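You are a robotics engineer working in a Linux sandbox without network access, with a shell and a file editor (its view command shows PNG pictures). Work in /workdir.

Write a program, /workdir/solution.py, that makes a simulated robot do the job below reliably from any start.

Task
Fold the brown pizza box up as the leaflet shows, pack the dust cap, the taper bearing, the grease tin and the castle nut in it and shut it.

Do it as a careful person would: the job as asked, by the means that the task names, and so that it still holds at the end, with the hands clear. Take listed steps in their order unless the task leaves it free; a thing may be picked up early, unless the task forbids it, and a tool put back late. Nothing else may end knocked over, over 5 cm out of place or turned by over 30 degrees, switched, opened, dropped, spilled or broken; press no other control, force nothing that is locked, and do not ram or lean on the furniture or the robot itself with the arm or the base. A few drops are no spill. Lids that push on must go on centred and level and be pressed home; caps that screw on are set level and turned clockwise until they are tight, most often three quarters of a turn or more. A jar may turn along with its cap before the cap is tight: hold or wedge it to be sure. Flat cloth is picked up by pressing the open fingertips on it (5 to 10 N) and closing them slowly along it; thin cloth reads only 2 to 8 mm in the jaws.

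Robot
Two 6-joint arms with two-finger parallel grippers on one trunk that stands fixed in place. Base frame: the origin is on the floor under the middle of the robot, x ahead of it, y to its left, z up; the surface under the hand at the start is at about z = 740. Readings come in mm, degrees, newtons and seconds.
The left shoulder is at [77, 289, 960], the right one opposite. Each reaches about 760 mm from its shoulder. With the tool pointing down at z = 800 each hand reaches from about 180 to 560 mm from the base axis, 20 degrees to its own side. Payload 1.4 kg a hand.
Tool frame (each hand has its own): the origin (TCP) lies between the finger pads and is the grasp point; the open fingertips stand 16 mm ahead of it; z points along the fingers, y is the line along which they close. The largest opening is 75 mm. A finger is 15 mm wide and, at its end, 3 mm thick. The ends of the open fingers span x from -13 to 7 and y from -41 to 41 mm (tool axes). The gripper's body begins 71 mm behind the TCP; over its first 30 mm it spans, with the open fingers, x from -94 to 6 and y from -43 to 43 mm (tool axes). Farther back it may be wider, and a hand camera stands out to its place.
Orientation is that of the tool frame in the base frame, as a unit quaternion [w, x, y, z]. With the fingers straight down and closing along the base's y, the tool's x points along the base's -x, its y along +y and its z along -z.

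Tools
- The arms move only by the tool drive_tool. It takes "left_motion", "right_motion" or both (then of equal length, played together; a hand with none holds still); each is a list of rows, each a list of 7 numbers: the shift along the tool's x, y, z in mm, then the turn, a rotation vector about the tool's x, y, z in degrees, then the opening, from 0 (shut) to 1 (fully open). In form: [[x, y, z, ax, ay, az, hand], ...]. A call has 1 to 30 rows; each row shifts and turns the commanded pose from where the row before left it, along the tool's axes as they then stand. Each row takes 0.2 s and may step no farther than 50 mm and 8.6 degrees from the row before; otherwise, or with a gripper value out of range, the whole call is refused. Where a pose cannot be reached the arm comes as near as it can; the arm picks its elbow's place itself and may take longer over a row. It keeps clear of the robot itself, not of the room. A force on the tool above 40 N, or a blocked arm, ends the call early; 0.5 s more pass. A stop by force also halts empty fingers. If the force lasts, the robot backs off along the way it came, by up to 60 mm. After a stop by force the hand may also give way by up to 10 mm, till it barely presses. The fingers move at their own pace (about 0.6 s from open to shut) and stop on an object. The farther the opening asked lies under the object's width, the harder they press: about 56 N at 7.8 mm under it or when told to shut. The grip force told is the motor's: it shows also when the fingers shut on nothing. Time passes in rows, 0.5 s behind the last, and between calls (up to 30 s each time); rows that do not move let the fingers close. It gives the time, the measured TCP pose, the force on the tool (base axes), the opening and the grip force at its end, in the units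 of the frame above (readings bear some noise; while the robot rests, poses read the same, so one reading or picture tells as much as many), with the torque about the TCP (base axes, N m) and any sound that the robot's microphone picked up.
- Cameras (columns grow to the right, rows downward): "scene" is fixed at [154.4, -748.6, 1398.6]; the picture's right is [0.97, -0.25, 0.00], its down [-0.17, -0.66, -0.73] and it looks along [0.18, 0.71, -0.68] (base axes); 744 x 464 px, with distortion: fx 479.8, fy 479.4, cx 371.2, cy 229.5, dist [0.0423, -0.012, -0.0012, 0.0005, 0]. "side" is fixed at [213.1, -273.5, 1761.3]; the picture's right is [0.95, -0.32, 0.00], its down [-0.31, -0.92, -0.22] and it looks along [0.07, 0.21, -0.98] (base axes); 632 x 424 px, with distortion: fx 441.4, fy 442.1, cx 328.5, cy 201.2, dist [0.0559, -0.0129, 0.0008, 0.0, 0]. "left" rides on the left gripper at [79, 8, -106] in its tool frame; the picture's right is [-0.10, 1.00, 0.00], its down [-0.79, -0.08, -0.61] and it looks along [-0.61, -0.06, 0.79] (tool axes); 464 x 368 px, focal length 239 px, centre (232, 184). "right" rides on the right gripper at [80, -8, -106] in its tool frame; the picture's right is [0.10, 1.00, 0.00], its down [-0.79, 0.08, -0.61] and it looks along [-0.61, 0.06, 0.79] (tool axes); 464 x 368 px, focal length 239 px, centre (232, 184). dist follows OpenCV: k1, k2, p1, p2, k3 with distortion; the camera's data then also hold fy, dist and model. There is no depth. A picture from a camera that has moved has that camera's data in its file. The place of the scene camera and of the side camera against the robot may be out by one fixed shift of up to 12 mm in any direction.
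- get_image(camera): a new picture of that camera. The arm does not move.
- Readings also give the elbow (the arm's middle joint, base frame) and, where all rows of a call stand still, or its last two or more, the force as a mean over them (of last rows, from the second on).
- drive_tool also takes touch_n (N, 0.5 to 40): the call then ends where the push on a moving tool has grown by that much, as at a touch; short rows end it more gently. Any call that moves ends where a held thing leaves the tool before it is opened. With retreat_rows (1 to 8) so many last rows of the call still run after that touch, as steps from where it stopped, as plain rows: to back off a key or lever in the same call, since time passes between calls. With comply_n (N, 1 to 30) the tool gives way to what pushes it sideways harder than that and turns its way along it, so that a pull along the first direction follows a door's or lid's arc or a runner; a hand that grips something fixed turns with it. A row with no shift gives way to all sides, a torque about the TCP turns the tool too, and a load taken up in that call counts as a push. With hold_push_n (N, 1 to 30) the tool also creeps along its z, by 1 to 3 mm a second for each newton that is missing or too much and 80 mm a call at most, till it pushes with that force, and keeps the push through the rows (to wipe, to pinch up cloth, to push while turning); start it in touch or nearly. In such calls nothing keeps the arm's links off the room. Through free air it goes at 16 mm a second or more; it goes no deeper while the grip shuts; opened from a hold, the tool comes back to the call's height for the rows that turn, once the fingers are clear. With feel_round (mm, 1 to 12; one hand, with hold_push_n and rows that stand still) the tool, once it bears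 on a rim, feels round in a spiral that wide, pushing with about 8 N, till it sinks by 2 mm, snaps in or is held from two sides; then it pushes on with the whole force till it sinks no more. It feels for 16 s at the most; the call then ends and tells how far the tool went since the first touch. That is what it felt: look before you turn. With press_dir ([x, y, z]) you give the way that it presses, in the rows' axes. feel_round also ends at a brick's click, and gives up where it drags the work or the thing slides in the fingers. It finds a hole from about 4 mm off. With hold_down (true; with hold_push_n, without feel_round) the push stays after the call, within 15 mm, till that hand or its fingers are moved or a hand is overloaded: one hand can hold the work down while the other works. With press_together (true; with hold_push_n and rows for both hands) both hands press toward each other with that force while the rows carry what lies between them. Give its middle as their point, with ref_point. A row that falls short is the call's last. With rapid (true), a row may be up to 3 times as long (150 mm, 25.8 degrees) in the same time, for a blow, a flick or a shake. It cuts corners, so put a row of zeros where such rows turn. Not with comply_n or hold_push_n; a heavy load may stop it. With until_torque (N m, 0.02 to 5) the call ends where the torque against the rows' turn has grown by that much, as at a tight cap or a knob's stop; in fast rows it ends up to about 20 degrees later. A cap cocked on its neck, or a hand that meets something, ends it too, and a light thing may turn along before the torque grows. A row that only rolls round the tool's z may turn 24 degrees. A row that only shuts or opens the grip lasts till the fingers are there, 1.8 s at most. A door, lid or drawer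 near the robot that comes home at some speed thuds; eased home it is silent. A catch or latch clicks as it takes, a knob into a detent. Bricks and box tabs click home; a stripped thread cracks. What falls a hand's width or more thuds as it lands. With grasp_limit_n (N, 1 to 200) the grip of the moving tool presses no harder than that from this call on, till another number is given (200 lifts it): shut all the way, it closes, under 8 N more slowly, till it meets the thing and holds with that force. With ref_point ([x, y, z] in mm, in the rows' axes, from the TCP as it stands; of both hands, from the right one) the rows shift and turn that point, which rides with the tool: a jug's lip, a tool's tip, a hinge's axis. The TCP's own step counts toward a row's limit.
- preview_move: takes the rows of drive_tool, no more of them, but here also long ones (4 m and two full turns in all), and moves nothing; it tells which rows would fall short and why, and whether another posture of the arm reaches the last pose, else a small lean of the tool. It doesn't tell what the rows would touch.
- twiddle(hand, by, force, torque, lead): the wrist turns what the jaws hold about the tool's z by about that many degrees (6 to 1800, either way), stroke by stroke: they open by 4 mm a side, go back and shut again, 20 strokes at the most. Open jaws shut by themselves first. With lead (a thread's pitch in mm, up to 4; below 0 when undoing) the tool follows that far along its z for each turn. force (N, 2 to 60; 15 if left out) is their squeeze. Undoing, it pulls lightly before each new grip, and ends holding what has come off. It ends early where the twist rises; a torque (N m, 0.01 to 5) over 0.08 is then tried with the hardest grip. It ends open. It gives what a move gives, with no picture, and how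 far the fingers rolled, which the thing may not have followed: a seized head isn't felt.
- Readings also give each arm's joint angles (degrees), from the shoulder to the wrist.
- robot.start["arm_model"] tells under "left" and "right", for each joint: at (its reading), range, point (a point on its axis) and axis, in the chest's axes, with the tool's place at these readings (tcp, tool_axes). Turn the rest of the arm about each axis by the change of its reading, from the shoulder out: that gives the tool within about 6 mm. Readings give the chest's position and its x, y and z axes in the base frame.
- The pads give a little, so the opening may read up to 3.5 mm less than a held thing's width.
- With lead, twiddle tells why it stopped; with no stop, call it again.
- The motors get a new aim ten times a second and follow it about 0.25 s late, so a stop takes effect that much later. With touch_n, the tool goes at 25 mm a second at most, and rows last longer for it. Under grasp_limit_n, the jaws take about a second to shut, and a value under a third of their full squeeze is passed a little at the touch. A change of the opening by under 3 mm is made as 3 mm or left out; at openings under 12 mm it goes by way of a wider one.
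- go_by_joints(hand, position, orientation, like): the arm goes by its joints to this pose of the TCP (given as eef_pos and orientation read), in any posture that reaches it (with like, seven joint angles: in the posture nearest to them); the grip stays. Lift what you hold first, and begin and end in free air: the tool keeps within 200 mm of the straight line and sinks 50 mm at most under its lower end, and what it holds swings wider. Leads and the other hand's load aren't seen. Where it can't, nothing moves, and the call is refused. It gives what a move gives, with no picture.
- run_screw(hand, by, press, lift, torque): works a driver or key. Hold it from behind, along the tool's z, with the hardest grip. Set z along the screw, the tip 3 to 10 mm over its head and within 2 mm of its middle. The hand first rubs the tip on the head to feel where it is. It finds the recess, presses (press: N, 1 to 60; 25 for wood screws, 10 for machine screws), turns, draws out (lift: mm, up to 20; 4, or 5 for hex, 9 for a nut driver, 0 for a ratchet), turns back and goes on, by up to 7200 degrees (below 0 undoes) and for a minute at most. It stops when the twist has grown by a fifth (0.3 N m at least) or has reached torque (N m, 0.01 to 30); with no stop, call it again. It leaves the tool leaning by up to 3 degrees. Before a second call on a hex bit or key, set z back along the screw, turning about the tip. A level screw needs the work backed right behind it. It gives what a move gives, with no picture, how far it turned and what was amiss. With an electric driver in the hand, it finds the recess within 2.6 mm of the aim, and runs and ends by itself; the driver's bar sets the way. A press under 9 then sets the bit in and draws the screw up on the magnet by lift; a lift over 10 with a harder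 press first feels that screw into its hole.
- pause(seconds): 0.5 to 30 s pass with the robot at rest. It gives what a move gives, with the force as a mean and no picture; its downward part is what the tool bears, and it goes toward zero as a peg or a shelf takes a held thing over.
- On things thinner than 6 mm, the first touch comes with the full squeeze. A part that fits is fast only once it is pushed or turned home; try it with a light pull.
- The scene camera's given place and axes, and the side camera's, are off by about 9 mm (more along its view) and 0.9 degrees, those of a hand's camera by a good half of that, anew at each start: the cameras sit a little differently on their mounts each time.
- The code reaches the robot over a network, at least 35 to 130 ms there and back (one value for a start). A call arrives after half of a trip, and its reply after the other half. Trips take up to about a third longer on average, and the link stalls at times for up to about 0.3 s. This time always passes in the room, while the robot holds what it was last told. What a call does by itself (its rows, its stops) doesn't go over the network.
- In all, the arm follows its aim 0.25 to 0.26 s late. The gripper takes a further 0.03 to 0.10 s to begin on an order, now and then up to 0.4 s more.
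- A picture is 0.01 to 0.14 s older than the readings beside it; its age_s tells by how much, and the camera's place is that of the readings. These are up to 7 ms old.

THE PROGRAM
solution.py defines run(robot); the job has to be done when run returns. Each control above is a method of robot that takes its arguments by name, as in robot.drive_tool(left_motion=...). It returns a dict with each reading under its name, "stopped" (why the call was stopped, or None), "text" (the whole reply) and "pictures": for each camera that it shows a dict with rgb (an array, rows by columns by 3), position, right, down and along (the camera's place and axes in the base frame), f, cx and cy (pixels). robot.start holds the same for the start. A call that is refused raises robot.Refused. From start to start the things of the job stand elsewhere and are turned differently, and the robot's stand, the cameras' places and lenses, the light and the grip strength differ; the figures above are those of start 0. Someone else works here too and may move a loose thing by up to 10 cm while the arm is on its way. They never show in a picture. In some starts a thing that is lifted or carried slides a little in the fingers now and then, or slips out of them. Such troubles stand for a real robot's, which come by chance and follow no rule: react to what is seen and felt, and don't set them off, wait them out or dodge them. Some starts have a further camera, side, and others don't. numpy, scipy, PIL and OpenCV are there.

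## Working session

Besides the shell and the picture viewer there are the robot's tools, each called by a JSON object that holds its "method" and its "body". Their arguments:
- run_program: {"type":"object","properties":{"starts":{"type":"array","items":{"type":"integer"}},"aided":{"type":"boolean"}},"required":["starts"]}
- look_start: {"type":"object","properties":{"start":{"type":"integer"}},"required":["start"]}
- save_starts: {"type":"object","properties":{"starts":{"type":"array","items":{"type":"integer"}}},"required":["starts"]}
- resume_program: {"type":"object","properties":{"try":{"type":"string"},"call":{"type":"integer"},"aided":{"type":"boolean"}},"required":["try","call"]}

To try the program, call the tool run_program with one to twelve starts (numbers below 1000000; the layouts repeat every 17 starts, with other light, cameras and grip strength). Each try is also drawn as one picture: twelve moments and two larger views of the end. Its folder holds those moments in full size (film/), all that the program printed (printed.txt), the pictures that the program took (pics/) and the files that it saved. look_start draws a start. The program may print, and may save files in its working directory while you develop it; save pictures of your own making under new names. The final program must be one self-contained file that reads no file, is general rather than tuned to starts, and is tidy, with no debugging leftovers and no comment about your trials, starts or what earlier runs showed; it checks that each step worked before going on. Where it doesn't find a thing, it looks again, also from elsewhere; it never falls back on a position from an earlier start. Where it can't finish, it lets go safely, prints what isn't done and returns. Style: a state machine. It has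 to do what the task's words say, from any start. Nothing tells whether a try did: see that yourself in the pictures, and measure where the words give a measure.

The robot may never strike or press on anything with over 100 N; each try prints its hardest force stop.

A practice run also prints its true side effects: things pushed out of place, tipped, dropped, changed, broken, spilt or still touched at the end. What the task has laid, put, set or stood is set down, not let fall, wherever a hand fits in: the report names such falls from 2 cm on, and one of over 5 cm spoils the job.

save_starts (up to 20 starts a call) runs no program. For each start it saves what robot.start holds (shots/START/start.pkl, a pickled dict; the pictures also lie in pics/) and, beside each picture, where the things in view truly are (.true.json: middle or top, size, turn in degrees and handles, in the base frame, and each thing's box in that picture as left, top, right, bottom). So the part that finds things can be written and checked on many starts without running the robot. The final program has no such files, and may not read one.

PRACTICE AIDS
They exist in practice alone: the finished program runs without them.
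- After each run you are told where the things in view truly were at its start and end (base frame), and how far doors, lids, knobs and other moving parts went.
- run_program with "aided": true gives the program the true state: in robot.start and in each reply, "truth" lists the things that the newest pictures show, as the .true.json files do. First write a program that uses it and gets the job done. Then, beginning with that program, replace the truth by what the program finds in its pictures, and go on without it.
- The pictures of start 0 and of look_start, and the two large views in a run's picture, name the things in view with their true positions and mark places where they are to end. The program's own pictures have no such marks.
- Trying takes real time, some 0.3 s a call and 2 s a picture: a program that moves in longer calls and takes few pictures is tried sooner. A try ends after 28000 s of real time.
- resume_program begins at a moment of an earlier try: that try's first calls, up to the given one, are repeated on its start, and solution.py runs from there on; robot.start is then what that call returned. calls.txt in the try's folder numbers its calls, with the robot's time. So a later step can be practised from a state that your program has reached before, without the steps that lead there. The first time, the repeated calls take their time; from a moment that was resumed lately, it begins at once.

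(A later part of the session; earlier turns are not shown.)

```bash
cd /workdir; cat solution.py; wc -l w/*.py
```

```text
import sys; sys.path.insert(0,'/workdir/w')
from exp import *
@wrap_run
def run(j):
    L,R=j.L,j.R
    if 'Fake' in str(j.robot.r): j.take_box(j.R); j.robot.K['right lid wing']={'now':0}
    j.state('go'); j.slew(j.R,(395,-60),23); j.show('left'); j.state('raise'); wings(j); j.ims=[]; j.park(L)
    for p,u,side in (((398,-391),33,(.55,-1,0)),((291,-372),-33,(-1,-1,0))):
        j.pick(R,p,vec(0,-1,0)); j.put(R,u,-31,side)
    j.show('right'); j.state('packed')
   51 w/cal1.py
   35 w/cal2.py
   10 w/cal3.py
   29 w/cal4.py
   14 w/cal5.py
  277 w/core.py
   71 w/dev.py
   55 w/dry.py
   46 w/ex.py
   63 w/exp.py
   18 w/fg.py
  465 w/job.py
   11 w/kfit.py
   22 w/kfit2.py
   37 w/kin.py
   36 w/lib0.py
   89 w/lib1.py
   23 w/ortho.py
   22 w/ov.py
   21 w/reach.py
   27 w/scan.py
   31 w/scan2.py
   61 w/shape.py
   26 w/tips.py
   13 w/top.py
 1553 total
```

```bash
cd /workdir; cat w/core.py
```

```text
import re

import numpy as np
import cv2
from scipy.spatial.transform import Rotation

# ---------------------------------------------------------------- geometry

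UP = np.array([0.0, 0.0, 1.0])


def sin(degrees):
    return np.sin(np.radians(degrees))


def cos(degrees):
    return np.cos(np.radians(degrees))


def tan(degrees):
    return np.tan(np.radians(degrees))


def vec(*values):
    return np.array(values, float)


def norm(v):
    return float(np.linalg.norm(v))


def unit(v):
    return np.asarray(v, float) / norm(v)


def limited(v, most):
    return v * min(1.0, most / max(norm(v), 1e-9))


def rotation(rotvec):
    """Matrix of a rotation vector given in degrees."""
    return cv2.Rodrigues(np.radians(np.asarray(rotvec, float)))[0]


def rotvec(matrix):
    return np.degrees(Rotation.from_matrix(matrix).as_rotvec())


def axes(z, x):
    """Tool axes with the fingers along z and the camera side towards x."""
    z = unit(z)
    y = unit(np.cross(z, x))
    return np.column_stack([np.cross(y, z), y, z])


def wrap(degrees):
    return (degrees + 180.0) % 360.0 - 180.0


class Trouble(Exception):
    """A step has not gone as planned."""


# -------------------------------------------------------------------- arms

JOINTS = [0, 1, 3, 4, 5, 6]
JOINT_STIFFNESS = vec(250, 380, 240, 22, 14.5, 11)  # N m per radian
TIP = vec(0, 0, 16)
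OPEN = 75.0
TABLE = 740.0
NO_FORCE = np.zeros(3)
HAND_BALLS = np.array([(x, y, z, 12) for x in (-82, -6) for y in (-40, 40) for z in (-81, -108)]
                      + [(85, 0, -131, 22), (-44, 0, -146, 34), (-44, 0, -181, 38)], float)  # from the fingertips
PLATFORM_FRONT, PLATFORM_LOW, PLATFORM_TOP = 170.0, 800.0, 860.0


class Way:
    """A waypoint: the point between the fingertips, tool axes, opening in mm, the force to exert,
    and the pace in mm per row at which it is approached."""

    def __init__(self, tip, turn, grip, force=NO_FORCE, pace=None):
        self.tip, self.turn, self.pace = np.array(tip, float), turn, pace
        self.grip, self.force = float(grip), np.array(force, float)

    def but(self, shift=0.0, **changes):
        values = dict(tip=self.tip + shift, turn=self.turn, grip=self.grip, force=self.force)
        return Way(**{**values, **changes})

    def towards(self, other, share):
        turn = self.turn @ rotation(rotvec(self.turn.T @ other.turn) * share)
        mix = lambda a, b: a + (b - a) * share
        return Way(mix(self.tip, other.tip), turn, mix(self.grip, other.grip), mix(self.force, other.force))


class Arm:
    """One arm: its kinematics, the errors of its readings, and its springy joints."""

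    def __init__(self, start, name):
        model, chest = start["arm_model"][name], np.array(start["chest position"])
        self.name = name
        self.zero = np.array(model["at"])[JOINTS]
        self.limits = np.array(model["range"])[JOINTS]
        self.points = np.array(model["point"])[JOINTS] + chest
        self.hinges = np.array([unit(axis) for axis in np.array(model["axis"])[JOINTS]])
        self.tcp = np.array(model["tcp"]) + chest
        left, _, right = np.linalg.svd(np.array(model["tool_axes"]).T)
        self.tool = left @ right
        self.errors = np.zeros(12)  # joint offsets, shift and turn of the shoulder
        self.read(start)
        self.settle(min(self.width, OPEN))

    def forward(self, joints):
        """TCP, tool axes, and a point and the direction of each joint's axis."""
        turn, shift, points, hinges = np.eye(3), np.zeros(3), [], []
        for point, hinge, angle in zip(self.points, self.hinges, joints - self.zero):
            points.append(turn @ point + shift)
            hinges.append(turn @ hinge)
            step = rotation(hinge * angle)
            shift = turn @ (point - step @ point) + shift
            turn = turn @ step
        return turn @ self.tcp + shift, turn @ self.tool, np.array(points), np.array(hinges)

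    def inverse(self, tcp, turn, joints, margin=0.0, rounds=60):
        for _ in range(rounds):
            at, held, points, hinges = self.forward(joints)
            miss = np.r_[tcp - at, 200 * np.radians(rotvec(turn @ held.T))]
            if norm(miss) < 0.03:
                break
            jacobian = np.vstack([np.cross(hinges, at - points).T, 200 * hinges.T])
            step = np.degrees(jacobian.T @ np.linalg.solve(jacobian @ jacobian.T + 25 * np.eye(6), miss))
            joints = joints + step * min(1.0, 15 / np.abs(step).max())
            joints = np.clip(joints, self.limits[:, 0] + margin, self.limits[:, 1] - margin)
        return joints, norm(miss)

    def true_pose(self, joints, errors=None):
        """Where the fingertips truly are at these joint readings."""
        errors = self.errors if errors is None else errors
        tcp, turn = self.forward(joints + errors[:6])[:2]
        base, shoulder = rotation(errors[9:12]), self.points[0]
        return base @ (tcp + turn @ TIP - shoulder) + shoulder + errors[6:9], base @ turn

    def joints_for(self, way, near):
        """The joint readings at which the fingertips are truly at a waypoint, and by how much they miss."""
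        base, shoulder = rotation(self.errors[9:12]), self.points[0]
        turn = base.T @ way.turn
        tcp = base.T @ (way.tip - self.errors[6:9] - shoulder) + shoulder - turn @ TIP
        joints, miss = self.inverse(tcp, turn, near + self.errors[:6], margin=-10)
        return joints - self.errors[:6], miss

    def tip_jacobian(self, joints):
        tcp, turn, points, hinges = self.forward(joints)
        return np.cross(hinges, tcp + turn @ TIP - points).T / 1000

    def stiffness(self):
        """Stiffness at the fingertips, in N per mm."""
        jacobian = self.tip_jacobian(self.aim_joints)
        return np.linalg.inv(jacobian @ np.diag(1 / JOINT_STIFFNESS) @ jacobian.T) / 1000

    def read(self, reply):
        w, x, y, z = reply[self.name + "_orientation"]
        self.reading = np.array(reply[self.name + "_eef_pos"]), Rotation.from_quat([x, y, z, w]).as_matrix()
        self.joints = self.inverse(*self.reading, np.array(reply[self.name + "_joint angles"])[JOINTS], -10, 4)[0]
        self.width = reply[self.name + "_width"]
        self.squeeze = reply[self.name + "_finger_force"]
        self.load = np.array(reply[self.name + "_contact_force"])

    def settle(self, grip):
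        """Take the measured pose as the commanded one."""
        self.command, self.aim_joints = self.reading, self.joints
        self.aim = Way(*self.true_pose(self.joints), grip)

    @property
    def now(self):
        return Way(*self.true_pose(self.joints), self.width)

    def leeway(self, ways):
        """The least margin along waypoints: to the joints' limits in degrees, and to the robot's platform."""
        joints, least = self.aim_joints * vec(1, 1, 1, 1, 1, 0), 99.0
        for way in ways:
            joints, miss = self.joints_for(way, joints)
            x, _, z = (way.tip + HAND_BALLS[:, :3] @ way.turn.T).T
            gaps = np.hypot(np.maximum(0, x - PLATFORM_FRONT), z - np.clip(z, PLATFORM_LOW, PLATFORM_TOP))
            least = min(least, *(joints - self.limits[:, 0]), *(self.limits[:, 1] - joints), 99 - 50 * miss,
                        *(gaps - HAND_BALLS[:, 3]) / 3, *(z - HAND_BALLS[:, 3] - TABLE) / 1.5)
        return least

    def swing(self, start, end):
        """Waypoints from start to end along which the joints move evenly and the fingertips do not sink."""
        first = self.joints_for(start, self.aim_joints)[0]
        last = self.joints_for(end, first * vec(1, 1, 1, 1, 1, 0))[0]
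        count, ways = 1 + int(np.abs(last - first).max() / 14), []
        for share in np.arange(1, count) / count:
            tip, turn = self.true_pose(first + share * (last - first))
            tip[2] = max(tip[2], min(start.tip[2], end.tip[2]))
            ways.append(start.towards(end, share).but(tip=tip, turn=turn))
        return ways + [end]

    def reaches(self, way):
        return self.leeway([way]) > 3

    def solve(self, way, near):
        """Joint readings at a waypoint, and the joint command that exerts its force there."""
        joints, miss = self.joints_for(way, near)
        loaded = joints + np.degrees(self.tip_jacobian(joints).T @ way.force / JOINT_STIFFNESS)
        if miss > 1 or (loaded < self.limits[:, 0] + 1).any() or (loaded > self.limits[:, 1] - 1).any():
            raise Trouble(f"the {self.name} hand cannot reach {way.tip.round()} {loaded.round()}")
        return joints, loaded


class Body:
    """Moves both arms along waypoints."""

    def __init__(self, robot):
        self.robot = robot
        self.arms = [Arm(robot.start, name) for name in ("left", "right")]
        self.reply = robot.start
        self.clicks = 0

    def take(self, reply):
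        self.reply = reply
        for arm in self.arms:
            arm.read(reply)
        return reply

    def plan(self, paths, mm, degrees):
        """Rows for each arm with the waypoint that each leads to, and the aim that stands after the last."""
        state = {arm: (arm.aim, arm.aim_joints, arm.command) for arm in paths}
        rows = []
        for index in range(max(map(len, paths.values()))):
            legs = {arm: (state[arm][0], path[min(index, len(path) - 1)]) for arm, path in paths.items()}
            count = max(max(norm(b.tip - a.tip) / (b.pace or mm), norm(rotvec(a.turn.T @ b.turn)) / degrees,
                            norm(b.force - a.force) / 5) for a, b in legs.values())
            count = max(1, int(np.ceil(count - 0.01)))
            for step in range(1, count + 1):
                goals = {}
                for arm, (a, b) in legs.items():
                    way = a.towards(b, step / count)
                    joints, loaded = arm.solve(way, state[arm][1])
                    goals[arm] = way, joints, arm.forward(loaded)[:2]
                moves = {arm: (goals[arm][2][0] - state[arm][2][0], rotvec(state[arm][2][1].T @ goals[arm][2][1]))
                         for arm in paths}
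                parts = 1 + int(max(max(norm(shift) / 48, norm(turn) / 8.4) for shift, turn in moves.values()))
                for part in range(parts):
                    row = {"waypoint": index}
                    for arm, (shift, turn) in moves.items():
                        held = state[arm][2][1] @ rotation(turn * part / parts)
                        grip = np.clip(goals[arm][0].grip / OPEN, 0, 1)
                        row[arm] = [float(x) for x in (*held.T @ shift / parts, *turn / parts, grip)]
                    rows.append(row)
                state = goals
        return rows, state

    def move(self, paths, mm=30, degrees=7, carrying=False, **options):
        """Play the paths (arm: waypoints) together. A stop raises Trouble."""
        rows, state = self.plan(paths, mm, degrees)
        for first in range(0, len(rows), 30):
            motions = {arm.name + "_motion": [row[arm] for row in rows[first:first + 30]] for arm in paths}
            reply = self.take(self.robot.drive_tool(**motions, **options))
            self.clicks += "click" in reply["text"]
            if reply["stopped"] or "out of reach" in reply["text"]:
                for arm in paths:
                    arm.settle(min(arm.width, OPEN))
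                slip = re.search(r"row (\d+).*left the tool", reply["stopped"] or "")
                if slip and not carrying:
                    index = rows[first + int(slip.group(1)) - 1]["waypoint"]
                    rest = {arm: path[min(index, len(path) - 1):] for arm, path in paths.items()}
                    return self.move(rest, mm, degrees, **options)
                raise Trouble(reply["stopped"] or [l for l in reply["text"].split("\n") if "reach" in l][0])
        for arm in paths:
            arm.aim, arm.aim_joints, arm.command = state[arm]

    def correction(self, arm, gain=0.7, level=False):
        """The added force that would bring the fingertips to their aim; if level, without any push down."""
        miss, stiffness = arm.aim.tip - arm.now.tip, arm.stiffness()
        if level:
            return limited(gain * np.r_[np.linalg.solve(np.linalg.inv(stiffness)[:2, :2], miss[:2]), 0], 5)
        return limited(gain * stiffness @ miss, 4)
```

```bash
cd /workdir; cat w/job.py
```

```text
from core import *

# --------------------------------------------------------------------- job

TABLE = 740.0
CARD = 3.0
LEVEL = vec(1, 1, 0)
FLEX = 0.5  # mm by which the readings run ahead of the fingertips for each newton asked for
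FINGER_SECTION = np.array([(x, y, 0.0) for x in (6, -17) for y in (-4.5, 4.5)])  # shut, some way above the tips
CREASE = 1.25  # N mm that it takes to fold each mm of a crease
SET_SHARE, SET_FROM = 0.64, 15.0  # a crease keeps this share of what it was bent beyond this angle


def toe(turn):
    """How far the lowest corner of a fingertip lies below its middle."""
    return 5.5 * abs(turn[2, 0])


def settled(peak):
    """The angle to which a crease springs back."""
    return max(0.0, min(SET_SHARE * (peak - SET_FROM), 0.58 * peak))


def resistance(angle, rest, width):
    """The moment, in N mm, that it takes to bend a crease from its rest to this angle."""
    return CREASE * width * min(1.0, (angle - rest) / (SET_FROM + rest / SET_SHARE - rest))


class Flap:
    """A panel that lies flat at first: a point on its crease, the way it points, and its length."""

    def __init__(self, name, point, outward, length, width):
        self.name, self.point, self.outward = name, vec(*point, 0), vec(*outward, 0)
        self.length, self.width = length, width


class Job:
    # ---- frames
    def at(self, u, v, w=0.0):
        return self.box.point(vec(u, v, w))

    def held(self, z, x):
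        return axes(self.box.direction(z), self.box.direction(x))

    def leaning(self, side, lean, outward=(0, 0, 0), tilt=0.0):
        """Tool axes for a hand that leans to its camera's side, and tilts outward."""
        return self.held(-UP - vec(*side) * tan(lean) - vec(*outward) * tan(tilt) / cos(lean), side)

    def go(self, arm, *ways, **options):
        self.body.move({arm: list(ways)}, **options)

    def travel(self, arm, way, clear=70.0):
        """Go up, across and down to a waypoint."""
        height = max(TABLE + clear, way.tip[2])
        start = arm.aim.but(force=NO_FORCE)
        lifted = start.but(UP * max(0.0, height - start.tip[2]))
        above = height - way.tip[2]
        self.go(arm, lifted, *arm.swing(lifted, way.but(UP * above)), way.but(UP * min(above, 12.0)), way.but(pace=4))

    def park(self, arm):
        side = 1 if arm.name == "left" else -1
        self.travel(arm, Way(vec(270, side * 290, TABLE + 170), axes(-UP, vec(-1, side, 0)), OPEN))

    # ---- holding the blank down
    def pin(self, arm, way, push=18.0):
        way = way.but(UP * toe(way.turn))
        self.travel(arm, way.but(UP * 12))
        self.go(arm, way, way.but(force=-5 * UP), way.but(force=-5 * UP), mm=5)
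        landed = way.but(tip=arm.now.tip, force=-push * UP)
        self.go(arm, landed, landed)
        self.pinned = arm, arm.now.tip

    def unpin(self, height=15):
        arm, _ = self.pinned
        free = arm.aim.but(tip=arm.now.tip, force=NO_FORCE)
        self.go(arm, free, free.but(UP * 15), free.but(UP * height, pace=30), mm=8)
        self.pinned = None

    def dwell(self):
        """Give a bent crease time to take its set."""
        self.body.take(self.robot.pause(seconds=4))

    def drift(self):
        """How far the blank has slid since it was pinned."""
        arm, tip = self.pinned
        return (arm.now.tip - tip - FLEX * arm.aim.force) * LEVEL

    def braced(self, arm, ways):
        """Follow waypoints relative to the pinned blank, with the holding hand taking up the push."""
        holder, _ = self.pinned
        path = [way.but(self.drift(), pace=way.pace) for way in ways]
        brace = [holder.aim.but(force=holder.aim.force * UP - 0.6 * way.force * LEVEL) for way in ways]
        self.body.move({arm: path, holder: brace}, mm=10)

    def ease_back(self, arm, ways):
        """Go back along waypoints while the force dies away."""
        holder, force = self.pinned[0], arm.aim.force
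        shares = np.linspace(1, 0, len(ways) + 1)[1:] ** 2
        self.body.move({arm: [way.but(self.drift(), force=force * share) for way, share in zip(ways, shares)],
                        holder: [holder.aim.but(force=holder.aim.force * vec(share, share, 1)) for share in shares]}, mm=12)

    def drag(self, arm, spot, side, goal, yaw):
        """Slide the blank under two fingertips until its base is at goal, turned by yaw."""
        way = Way(self.at(*spot, CARD), self.held(-UP, side), OPEN)
        self.pin(arm, way, push=10)
        turn = rotation(UP * wrap(yaw - self.box.yaw))
        tip = vec(*goal, TABLE) + turn @ (arm.now.tip - self.at(0, 0))
        end = Way(tip, turn @ way.turn, OPEN, arm.aim.force)
        self.go(arm, end, mm=12, degrees=3)
        for _ in range(6):
            if norm((end.tip - arm.now.tip)[:2]) < 4:
                break
            self.go(arm, end.but(force=arm.aim.force + self.body.correction(arm, gain=0.9, level=True)))
        self.unpin()

    # ---- folding
    def prise(self, arm, flap, side, angle, roll, push=(20, 24), squeeze=15, lean=0):
        """Straddle the crease, pinch the flap's edge against the fingertip on the blank, and roll it up."""
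        outward, crease = self.box.direction(flap.outward), self.box.point(flap.point)
        side = self.box.direction(side)

        def way(inset, height, tilt, span, push=0.0, grip=None):
            turn = axes((outward * sin(tilt) - UP * cos(tilt)) * cos(lean) - side * sin(lean), side)
            across = outward * cos(tilt) + UP * sin(tilt)
            tip = crease - inset * outward + (height + 5.5 * sin(lean)) * UP + across * span / 2
            return Way(tip, turn, span if grip is None else grip, -push * UP)

        def edge(angle, tilt, inset):
            """The flap's edge as seen from the inner fingertip: along the jaws, and up the fingers."""
            far = inset + flap.length * cos(angle) + CARD / 2 * sin(angle)
            high = flap.length * sin(angle) - CARD / 2 * (1 + cos(angle))
            return far * cos(tilt) + high * sin(tilt), high * cos(tilt) - far * sin(tilt)

        def inset_now():
            now = arm.now
            across = now.turn[:, 1] * np.sign(now.turn[:, 1] @ outward)
            return (crease - now.tip + across * now.grip / 2) @ outward

        flat = angle < 4
        inset, tilt = (min(20.0, OPEN - 3 - flap.length), -2.5) if flat else (13.0, -1.0)
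        span = edge(angle, tilt, inset)[0]
        wide = min(OPEN, span + (3 if flat else 8))
        self.travel(arm, way(inset, flap.length * sin(angle) + 14, tilt, wide))
        self.go(arm, way(inset, 8, tilt, wide), way(inset, CARD, tilt, wide), *[way(inset, CARD, tilt, wide, 6)] * 2,
                *[way(inset, CARD, tilt, wide, push[0])] * 2, mm=10)
        self.go(arm, *[way(inset, CARD, tilt, span, push[0], 0)] * 4, grasp_limit_n=squeeze)
        self.trace(arm, "closed", inset_now())
        inset = inset_now()
        depth, path = edge(angle, tilt, inset)[1], []
        for tilt in np.arange(tilt + 3, roll + 1, 3):
            while edge(angle, tilt, inset)[1] < depth:
                angle += 0.25
            path.append(way(inset, CARD, tilt, edge(angle, tilt, inset)[0], push[1], 0))
        self.go(arm, *path)
        self.trace(arm, "r", inset_now())
        inset, wide = inset_now() + 2, min(OPEN, arm.width + 14)
        arm.aim = arm.aim.but(grip=wide)
        self.go(arm, *[way(inset, 4, tilt, wide)] * 3, way(inset, flap.length * sin(angle) + 20, tilt / 2, wide), mm=20)

    def bend(self, arm, flap, side, angle, peak, lean=39, tilt=7):
        """Push the pad of the outer finger against a flap's edge and carry the flap over until it is bent to peak."""
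        outward, crease = self.box.direction(flap.outward), self.box.point(flap.point) + UP * CARD / 2
        turn = self.leaning(side, lean, flap.outward, tilt)
        across = turn[:, 1] * np.sign(turn[:, 1] @ outward)
        along = lambda a: outward * cos(a) + UP * sin(a)
        room = flap.length * sin(angle) + CARD / 2
        first_depth, preload = min(12.0, room), np.interp(angle, (10, 25, 55), (10, 7, 0))

        def corner(a, back=0.0):
            """The lowest corner of the outer fingertip, from the crease."""
            face, depth = max(a, 90 - tilt), np.interp(a, (60, 95), (first_depth, 11))
            return flap.length * along(a) - depth * along(face) + (CARD / 2 * sin(a) + back) * along(face - 90)

        def way(a, back=0.0):
            grip = np.interp(a, (60, 110), (OPEN, 36))
            lift = 1.2 * resistance(a, angle, flap.width) / norm(corner(a)) + np.interp(a, (125, 145), (0, 13))
            force = lift * along(a + 90) - np.interp(a, (50, 80), (preload, 0)) * along(a)
            return Way(crease + corner(a, back) + UP * toe(turn) - across * grip / 2, turn, grip,
                       NO_FORCE if back else force, 2.5 if a < 45 else 7)

        self.travel(arm, way(angle, 6).but(UP * 5))
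        self.go(arm, way(angle, 6).but(pace=2))
        self.braced(arm, [way(angle).but(force=way(angle).force * share - 3 * UP * (room < 10)) for share in (0.3, 0.6, 1, 1)])
        self.trace(arm)
        offset = (arm.now.tip - self.drift() - way(angle).tip) * (preload > 3)
        reached = angle if offset @ outward < -22 else self.follow(arm, way, angle, peak, offset)
        self.dwell()
        self.trace(arm, 'peak', reached)
        rest = max(SET_SHARE * (reached - SET_FROM), angle)
        if reached < 60:
            self.ease_back(arm, [way(reached, 10).but(UP * 10)] * 2)
        else:
            self.ease_back(arm, [way(a) for a in np.linspace(reached, rest - 10, 6)[1:]] + [way(rest - 10, 6).but(UP * 3)])
        return reached > peak - 6

    def follow(self, arm, way, start, peak, offset=NO_FORCE, grips_until=60, pace=1.0):
        """Drive the fingertips along way(angle) until they are measured at peak; gives the angle reached."""
        angles = np.arange(start - 10, peak + 20, 1.0)
        track = np.array([way(a).tip for a in angles])
        arm.aim, reached = arm.aim.but(offset * LEVEL), start
        for _ in range(26):
            at = arm.now.tip - self.drift() - offset * np.interp(reached, (60, 130), (1, 0.7))
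            nearest = np.linalg.norm(track - at, axis=1).argmin()
            stray = at - track[nearest]
            if norm(stray) > 16:
                break
            reached = angles[nearest]
            if reached > peak - 2.5:
                break
            step = min(peak - reached, pace * np.interp(reached, (10, 60, 115, 135), (7, 15, 15, 5)))
            shift = arm.aim.tip - self.drift() - track[nearest] - limited(0.5 * stray, 3) * (reached > grips_until)
            self.braced(arm, [way(a).but(limited(shift, 25), pace=way(a).pace) for a in (reached + step / 2, reached + step)])
            self.trace(arm, x=reached)
        return reached

    def twist(self, arm, frame, holds, start, peak, squeeze=30, run_up=36, clear=70):
        """Take a flap by its faces, turn it from start to peak, and leave it at its rest.

        frame(angle, held) gives a point on the crease, the crease's direction and the flap's. Each of the holds to
        choose from is: a distance along the crease, one along the flap, the fingers' lean, and the camera's side."""
        def way(a, hold, held=True, grip=0.0):
            (point, crease, along), (shift, radius, lean, facing) = frame(a, held), hold
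            turn = axes(-crease * cos(lean) - along * sin(lean), facing * (along * cos(lean) - crease * sin(lean)))
            return Way(point + shift * crease + radius * along, turn, grip)

        def back(way):
            return way.but(-run_up * way.turn[:, 2])

        def merit(choice):
            hold, lead = choice
            ways = [way(a, hold) for a in np.linspace(start + lead, peak, 6)]
            return min(arm.leeway([back(ways[0])] + ways), 12) - holds.index(hold) / 3 - lead / 10

        hold, lead = choice = max(((hold, lead) for hold in holds for lead in (0, 12, 24)), key=merit)
        if merit(choice) < 0:
            if peak - start < 110:
                raise Trouble(f"the {arm.name} hand cannot turn that flap")
            half = start + 85
            self.twist(arm, frame, holds, start, half, squeeze, run_up, clear)
            return self.twist(arm, frame, holds, settled(half), peak, squeeze, run_up, clear)
        first = way(start + lead, hold, False, 44).but(tip=way(start, hold, False).tip)
        self.travel(arm, back(first), clear)
        self.go(arm, first, mm=12)
        self.go(arm, first.but(grip=12), *[way(start + lead, hold)] * 4, grasp_limit_n=squeeze)
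        self.trace(arm, f"grip{choice}", merit(choice))
        self.go(arm, *[way(a, hold) for a in np.linspace(start + lead, peak, 19)[1:]])
        self.dwell()
        self.trace(arm, "peak", 0)
        rest = settled(peak) + 2
        free = way(rest, hold, "bent", grip=20)
        self.go(arm, *[way(a, hold, "bent") for a in np.linspace(peak, rest, 9)[1:]], free, free, back(free))

    def turn_ear(self, arm, s, end, wall, angle, peak):
        def frame(a, held):
            tilt = 90 if held else wall
            up, inward = vec(s * cos(tilt), 0, sin(tilt)), vec(-s * sin(tilt), 0, cos(tilt))
            return (self.at(s * (83 if held else 84), 86 * end, 1.5), self.box.direction(up),
                    self.box.direction(vec(0, end, 0) * cos(a) + inward * sin(a)))

        holds = [(30, 34 + 4 * facing, lean, facing) for lean in (0, 12, -12, 24, -24) for facing in (1, -1)]
        self.twist(arm, frame, holds, angle, peak)

    def turn_wing(self, arm, s, wall, lid, angle, peak):
        def frame(a, held):
            up, inward = vec(0, cos(wall + lid), sin(wall + lid)), vec(0, -sin(wall + lid), cos(wall + lid))
            return (self.at(79.5 * s, 89 + 51 * cos(wall), 1.5 + 51 * sin(wall)), self.box.direction(up),
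                    self.box.direction(vec(s, 0, 0) * cos(a) + inward * sin(a)))

        self.twist(arm, frame, [(129, 31, 16, -1), (130, 32, 8, -1), (127, 30, 26, -1), (126, 30, 32, 1)], angle, peak, 45, 44,
                   22 + 51 * sin(wall) + 212 * sin(wall + lid))

    def turn_flap(self, arm, wall, lid, angle, peak):
        def frame(a, held):
            back = 1 if held == "bent" else np.interp(a, (angle + 10, peak), (0, 1))
            lean = wall + back * (min(wall, 22 - lid) - wall)
            slope = lean + lid
            point = vec(89, 1.5) + 51 * vec(cos(lean), sin(lean)) + 168 * vec(cos(slope), sin(slope))
            return self.at(0, *point), self.box.direction((-1, 0, 0)), self.box.direction((0, cos(slope + a), sin(slope + a)))

        self.twist(arm, frame, [(-10, 20, lean, -1) for lean in (70, 60, 80, 50)], angle, peak, 45, 48,
                   22 + 51 * sin(wall) + 212 * sin(wall + lid))

    def take_box(self, arm):
        """Take the folded front wall by its faces."""
        way = Way(self.at(-8, -85.7, 22), self.held(-UP, (-1, 0, 0)), 36)
        self.travel(arm, way, clear=80)
        self.go(arm, *[way.but(grip=0)] * 3, grasp_limit_n=40)
        if not 5 < arm.width < 14:
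            raise Trouble("the front wall is not in the jaws")

    def slew(self, arm, goal, yaw, tilt=0.0):
        """Carry the held box to goal, turned by yaw, and tip it about its front edge."""
        turn = rotation(UP * wrap(yaw - self.box.yaw))
        flat = Way(vec(*goal, TABLE) + turn @ (self.at(-8, -85.7, 22) - self.at(0, 0)), turn @ self.held(-UP, (-1, 0, 0)), 0)
        self.box.centre, self.box.yaw = vec(*goal, TABLE), yaw
        pivot, turn = self.at(0, -90.5), rotation(np.cross(self.box.direction((0, 1, 0)), UP) * tilt)
        self.go(arm, Way(pivot + turn @ (flat.tip - pivot), turn @ flat.turn, 0, -2 * UP), mm=12, degrees=4, carrying=True)

    def lid_way(self, angle, length, back=0.0, lever=110):
        """Shut fingers under the lid's end, or against its outside, when back wall and lid are bent by angle in all."""
        wall = min(angle, 90)
        along, inward = vec(cos(angle), sin(angle)), vec(-sin(angle), cos(angle))
        edge = vec(89, 1.5) + 51 * vec(cos(wall), sin(wall)) + length * along
        under = edge - vec(14, 22.6)
        behind = edge - np.interp(angle, (70, 110), (24, length - lever)) * along - 4 * inward
        tip = under + np.interp(angle, (45, 65), (0, 1)) * (behind - under)
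        return Way(self.at(0, *tip + vec(back, 0)), self.held((0, -1, -1), (-1, 0, 0)), 0, pace=16)

    def raise_lid(self, arm, holder, peak=125):
        """Tip the box so that the lid leaves the table, get under it, and carry it up until the back wall stands."""
        place = self.box.centre[:2], self.box.yaw
        self.slew(holder, *place, tilt=12)
        self.travel(arm, self.lid_way(8, 212, 38))
        self.go(arm, self.lid_way(8, 212))
        self.slew(holder, *place)
        self.go(arm, *[self.lid_way(a, 212) for a in np.linspace(8, peak, 16)[1:]])
        self.dwell()
        self.show("side", "scene")
        self.trace(arm)
        self.go(arm, *[self.lid_way(a, 212) for a in np.linspace(peak, 62, 8)[1:]], self.lid_way(62, 212, 30))

    def seat(self, arm, v=-80):
        """Press on the wall top until its tabs click into the floor."""
        way = Way(self.at(0, v, 56), self.held(-UP, (0, -1, 0)), 60)
        self.travel(arm, way.but(UP * 4))
        self.go(arm, *[way.but(force=-push * UP) for push in (5, 10, 15, 20, 24, 28, 28, 28)])
        self.show("side")
        self.trace(arm, "seat", 0)
        self.go(arm, way, way.but(UP * 25))

    def roll_over(self, arm, wall, curl):
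        """Plough the front flaps up, then curl them over the ears between two fingertips and pinch them home."""
        def heading(a):
            return vec(-cos(a), sin(a))

        def way(wall, curl, force=(0, 0)):
            face = wall + curl
            corner = vec(-89, 1.5) + 51 * heading(wall) + 7 * heading(wall + min(0.85 * curl, 100))
            inner = corner + np.interp(face, (190, 235), (29, 39)) * heading(face) + np.interp(face, (60, 170), (4, 1.5)) * heading(face - 90)
            outer = vec(-89, 1.5) + 38 * heading(wall) + 1.5 * heading(wall - 90)
            span = inner - outer
            tilt = np.clip(np.degrees(np.arctan2(span[1], span[0])), 0, np.interp(face, (30, 90), (45, 50)))
            across = vec(cos(tilt), sin(tilt))
            if face < 50:
                inner = corner + 49 * heading(face) + 20 * vec(sin(tilt), -cos(tilt)) - 5 * across
            grip = span @ across if face > 150 else np.interp(face, (60, 120), (0, 45))
            return Way(self.at(-8, *(inner - across * grip / 2)), self.held((0, sin(tilt), -cos(tilt)), (-1, 0, 0)), grip,
                       self.box.direction((0, *force)), 6)

        start = way(wall - 3, curl)
        self.travel(arm, start.but(self.box.direction((0, *(heading(wall + curl - 90) * 14 if wall + curl > 50 else (-32, 0))))))
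        stages = [[(12, 0), (25, 3, (1, 1)), (40, 10, (1, 1))], [(55, 22, (2, 1)), (70, 40, (3, 0))], [(85, 66, (3, -1))],
                  [(90, 90, (3, -2))], [(90, 115, (3, -2))], [(90, 135, (2, -2))], [(90, 155, (2, -1))]]
        for stage in stages:
            if stage[-1][0] > wall:
                self.braced(arm, [way(step[0], max(curl, step[1]), *step[2:]) for step in stage if step[0] > wall - 6])
                self.robot.get_image(camera="side")
                self.trace(arm, f"{stage[-1][:2]}{(arm.now.tip - arm.aim.tip).round()}", 0)
        level = arm.now.tip * UP
        self.go(arm, *[way(90, a, (1, 2)).but(tip=way(90, a).tip * LEVEL + level, grip=0) for a in (160, 170, 180, 180, 180, 180)], grasp_limit_n=40)
        self.trace(arm, "pinch", 0)
        self.rock(arm)

    def rock(self, arm):
        """With the front wall pinched, tilt the jaws so that the inner one drags the tabs down into their slots."""
        def way(tilt, grip=0.0, push=8.0):
            down, across = vec(-sin(tilt), -cos(tilt)), vec(cos(tilt), -sin(tilt))
            tip = vec(-90.5, 52) + 36 * down + (5 + 18 * sin(tilt)) * across
            return Way(self.at(-8, *tip), self.held((0, *down), (-1, 0, 0)), grip, -push * UP)

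        self.go(arm, *[way(tilt) for tilt in (0, 6, 12, 18, 24, 24, 24)], degrees=3)
        self.show("side")
        self.trace(arm, "rock", 0)
        free = way(24, 44, 0)
        self.go(arm, free, free, free.but(UP * 50), way(0, 44, 0).but(self.box.direction((0, -25, 60))))

    def heave(self, arm, hold, pivot, axis, peak, share=0.75):
        """Take a standing wall by its faces and tip the blank up about the crease of the pinned flap."""
        self.travel(arm, hold, clear=80)
        self.go(arm, *[hold.but(grip=0)] * 3, grasp_limit_n=25)
        hold = arm.now.but(grip=0)

        def way(a):
            tip = pivot + rotation(axis * a) @ (hold.tip - pivot)
            return Way(tip, rotation(axis * a * share) @ hold.turn, 0, 2 * sin(2 * a) * UP)

        while not arm.reaches(way(peak)):
            peak -= 2
        self.go(arm, *[way(a) for a in np.linspace(0, peak, 13)[1:]])
        self.trace(arm)
        rest = SET_SHARE * (peak - SET_FROM)
        self.go(arm, *[way(a) for a in np.linspace(peak, rest + 3, 7)[1:]])
        self.unpin(45)
        self.go(arm, *[way(a) for a in np.linspace(rest + 3, 0, 7)[1:]])
        free = way(0).but(grip=30)
        self.go(arm, free, free, free.but(UP * 45))

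    # ---- packing
    def pick(self, arm, centre, side, squeeze=30, lean=0):
        turn = axes(-UP - unit(side) * tan(lean), side)
        way = Way(vec(*centre[:2], TABLE + toe(turn)) - 6 * tan(lean) * unit(side), turn, OPEN)
        self.travel(arm, way)
        self.go(arm, *[way.but(grip=0)] * 4, grasp_limit_n=squeeze)
        self.trace(arm, "pick", arm.now.tip[2] - TABLE)
        self.show(arm.name)
        self.go(arm, way.but(UP * 12, grip=0), mm=4)
        self.trace(arm, "lift", arm.now.tip[2] - TABLE)
        self.show(arm.name)

    def put(self, arm, u, v, side, clear=70):
        width = arm.width
        way = Way(self.at(u, v, CARD + 0.5), self.held(-UP, side), 0)
        self.travel(arm, way, clear)
        self.trace(arm, "put", 0)
        free = way.but(grip=min(OPEN, width + 10))
        self.go(arm, free, free, free, free.but(UP * 70))

    # ---- shutting
    def shut(self, front, rear, wall, lid, flap):
        def tuck(gape, bent, push=0.0, slack=0.0, down=0.0):
            """One fingertip on the lid, which gapes by this angle, and one on the flap."""
            along, drop = vec(-cos(gape), sin(gape)), vec(-cos(bent - gape), -sin(bent - gape))
            crease = vec(89, 52.5) + 168 * along
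            upper = crease - 20 * along + 1.5 * vec(along[1], -along[0])
            lower = crease + 25 * drop + 1.5 * vec(drop[1], -drop[0])
            across, grip = unit(upper - lower), norm(upper - lower) + slack
            return Way(self.at(-8, *(upper - across * grip / 2)), self.held((0, across[1], -across[0]), (-1, 0, 0)), grip,
                       self.box.direction((0, push, -down)), 5)

        def stop(end, gap, push=0.0):
            return Way(self.at(-8 * (end < 0), end * (92.5 + gap), 28), self.held((0, -end, -1), (-1, 0, 0)), 0,
                       self.box.direction((0, -end * push, 0)))

        self.travel(front, stop(-1, 12))
        self.go(front, stop(-1, 0), mm=5)
        edge = 51 * vec(cos(wall), sin(wall)) + 168 * vec(cos(wall + lid), sin(wall + lid))
        first = np.degrees(np.arctan2(edge[1], edge[0])) - 3
        self.travel(rear, self.lid_way(first, 168, 38), clear=edge[1] + 70)
        self.go(rear, *[self.lid_way(a, 168, lever=90) for a in np.linspace(first, 125, 13)])
        for a in (125, 135, 145, 152, 158):
            self.go(rear, self.lid_way(a, 168, lever=90).but(pace=6))
            self.show("side" if a < 150 else "right")
            self.trace(rear, f"lid{a}", 0)
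        ready = tuck(22, flap, slack=8)
        self.go(front, stop(-1, 30), stop(-1, 35).but(UP * 95), ready.but(UP * 14), tuck(22, flap))
        self.show("scene")
        self.trace(front, "straddle", 0)
        self.go(rear, rear.aim.but(self.box.direction((0, 20, 20))), stop(1, 22).but(UP * 60), stop(1, 22), stop(1, 0).but(pace=5))
        self.show("scene")
        self.trace(front, "backed", 0)
        for bents in (np.linspace(flap, 85, 4)[1:], np.linspace(85, 110, 4)[1:]):
            pushes = np.interp(bents, (flap, 110), (1, 7))
            self.body.move({front: [tuck(22, b, p) for b, p in zip(bents, pushes)], rear: [stop(1, 0, p) for p in pushes]})
            self.show("right")
            self.trace(front, "tuck", 0)
        self.go(front, *[tuck(g, 110, 7) for g in (18, 15, 12)])
        self.show("right")
        self.trace(front, "in", 0)
        self.body.move({front: [tuck(12, 85, 2, 6, 1), *[tuck(g, 70, 0, 12, 6) for g in (10, 6, 3, 0, 0)]], rear: [stop(1, 0, 2)]})
        self.show("right")
        self.trace(front, "down", 0)
        self.go(front, front.aim.but(force=NO_FORCE), front.aim.but(UP * 40, force=NO_FORCE))
        self.show("right")
        self.trace(front, "off", 0)
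        self.go(rear, stop(1, 25), stop(1, 25).but(UP * 70))
```

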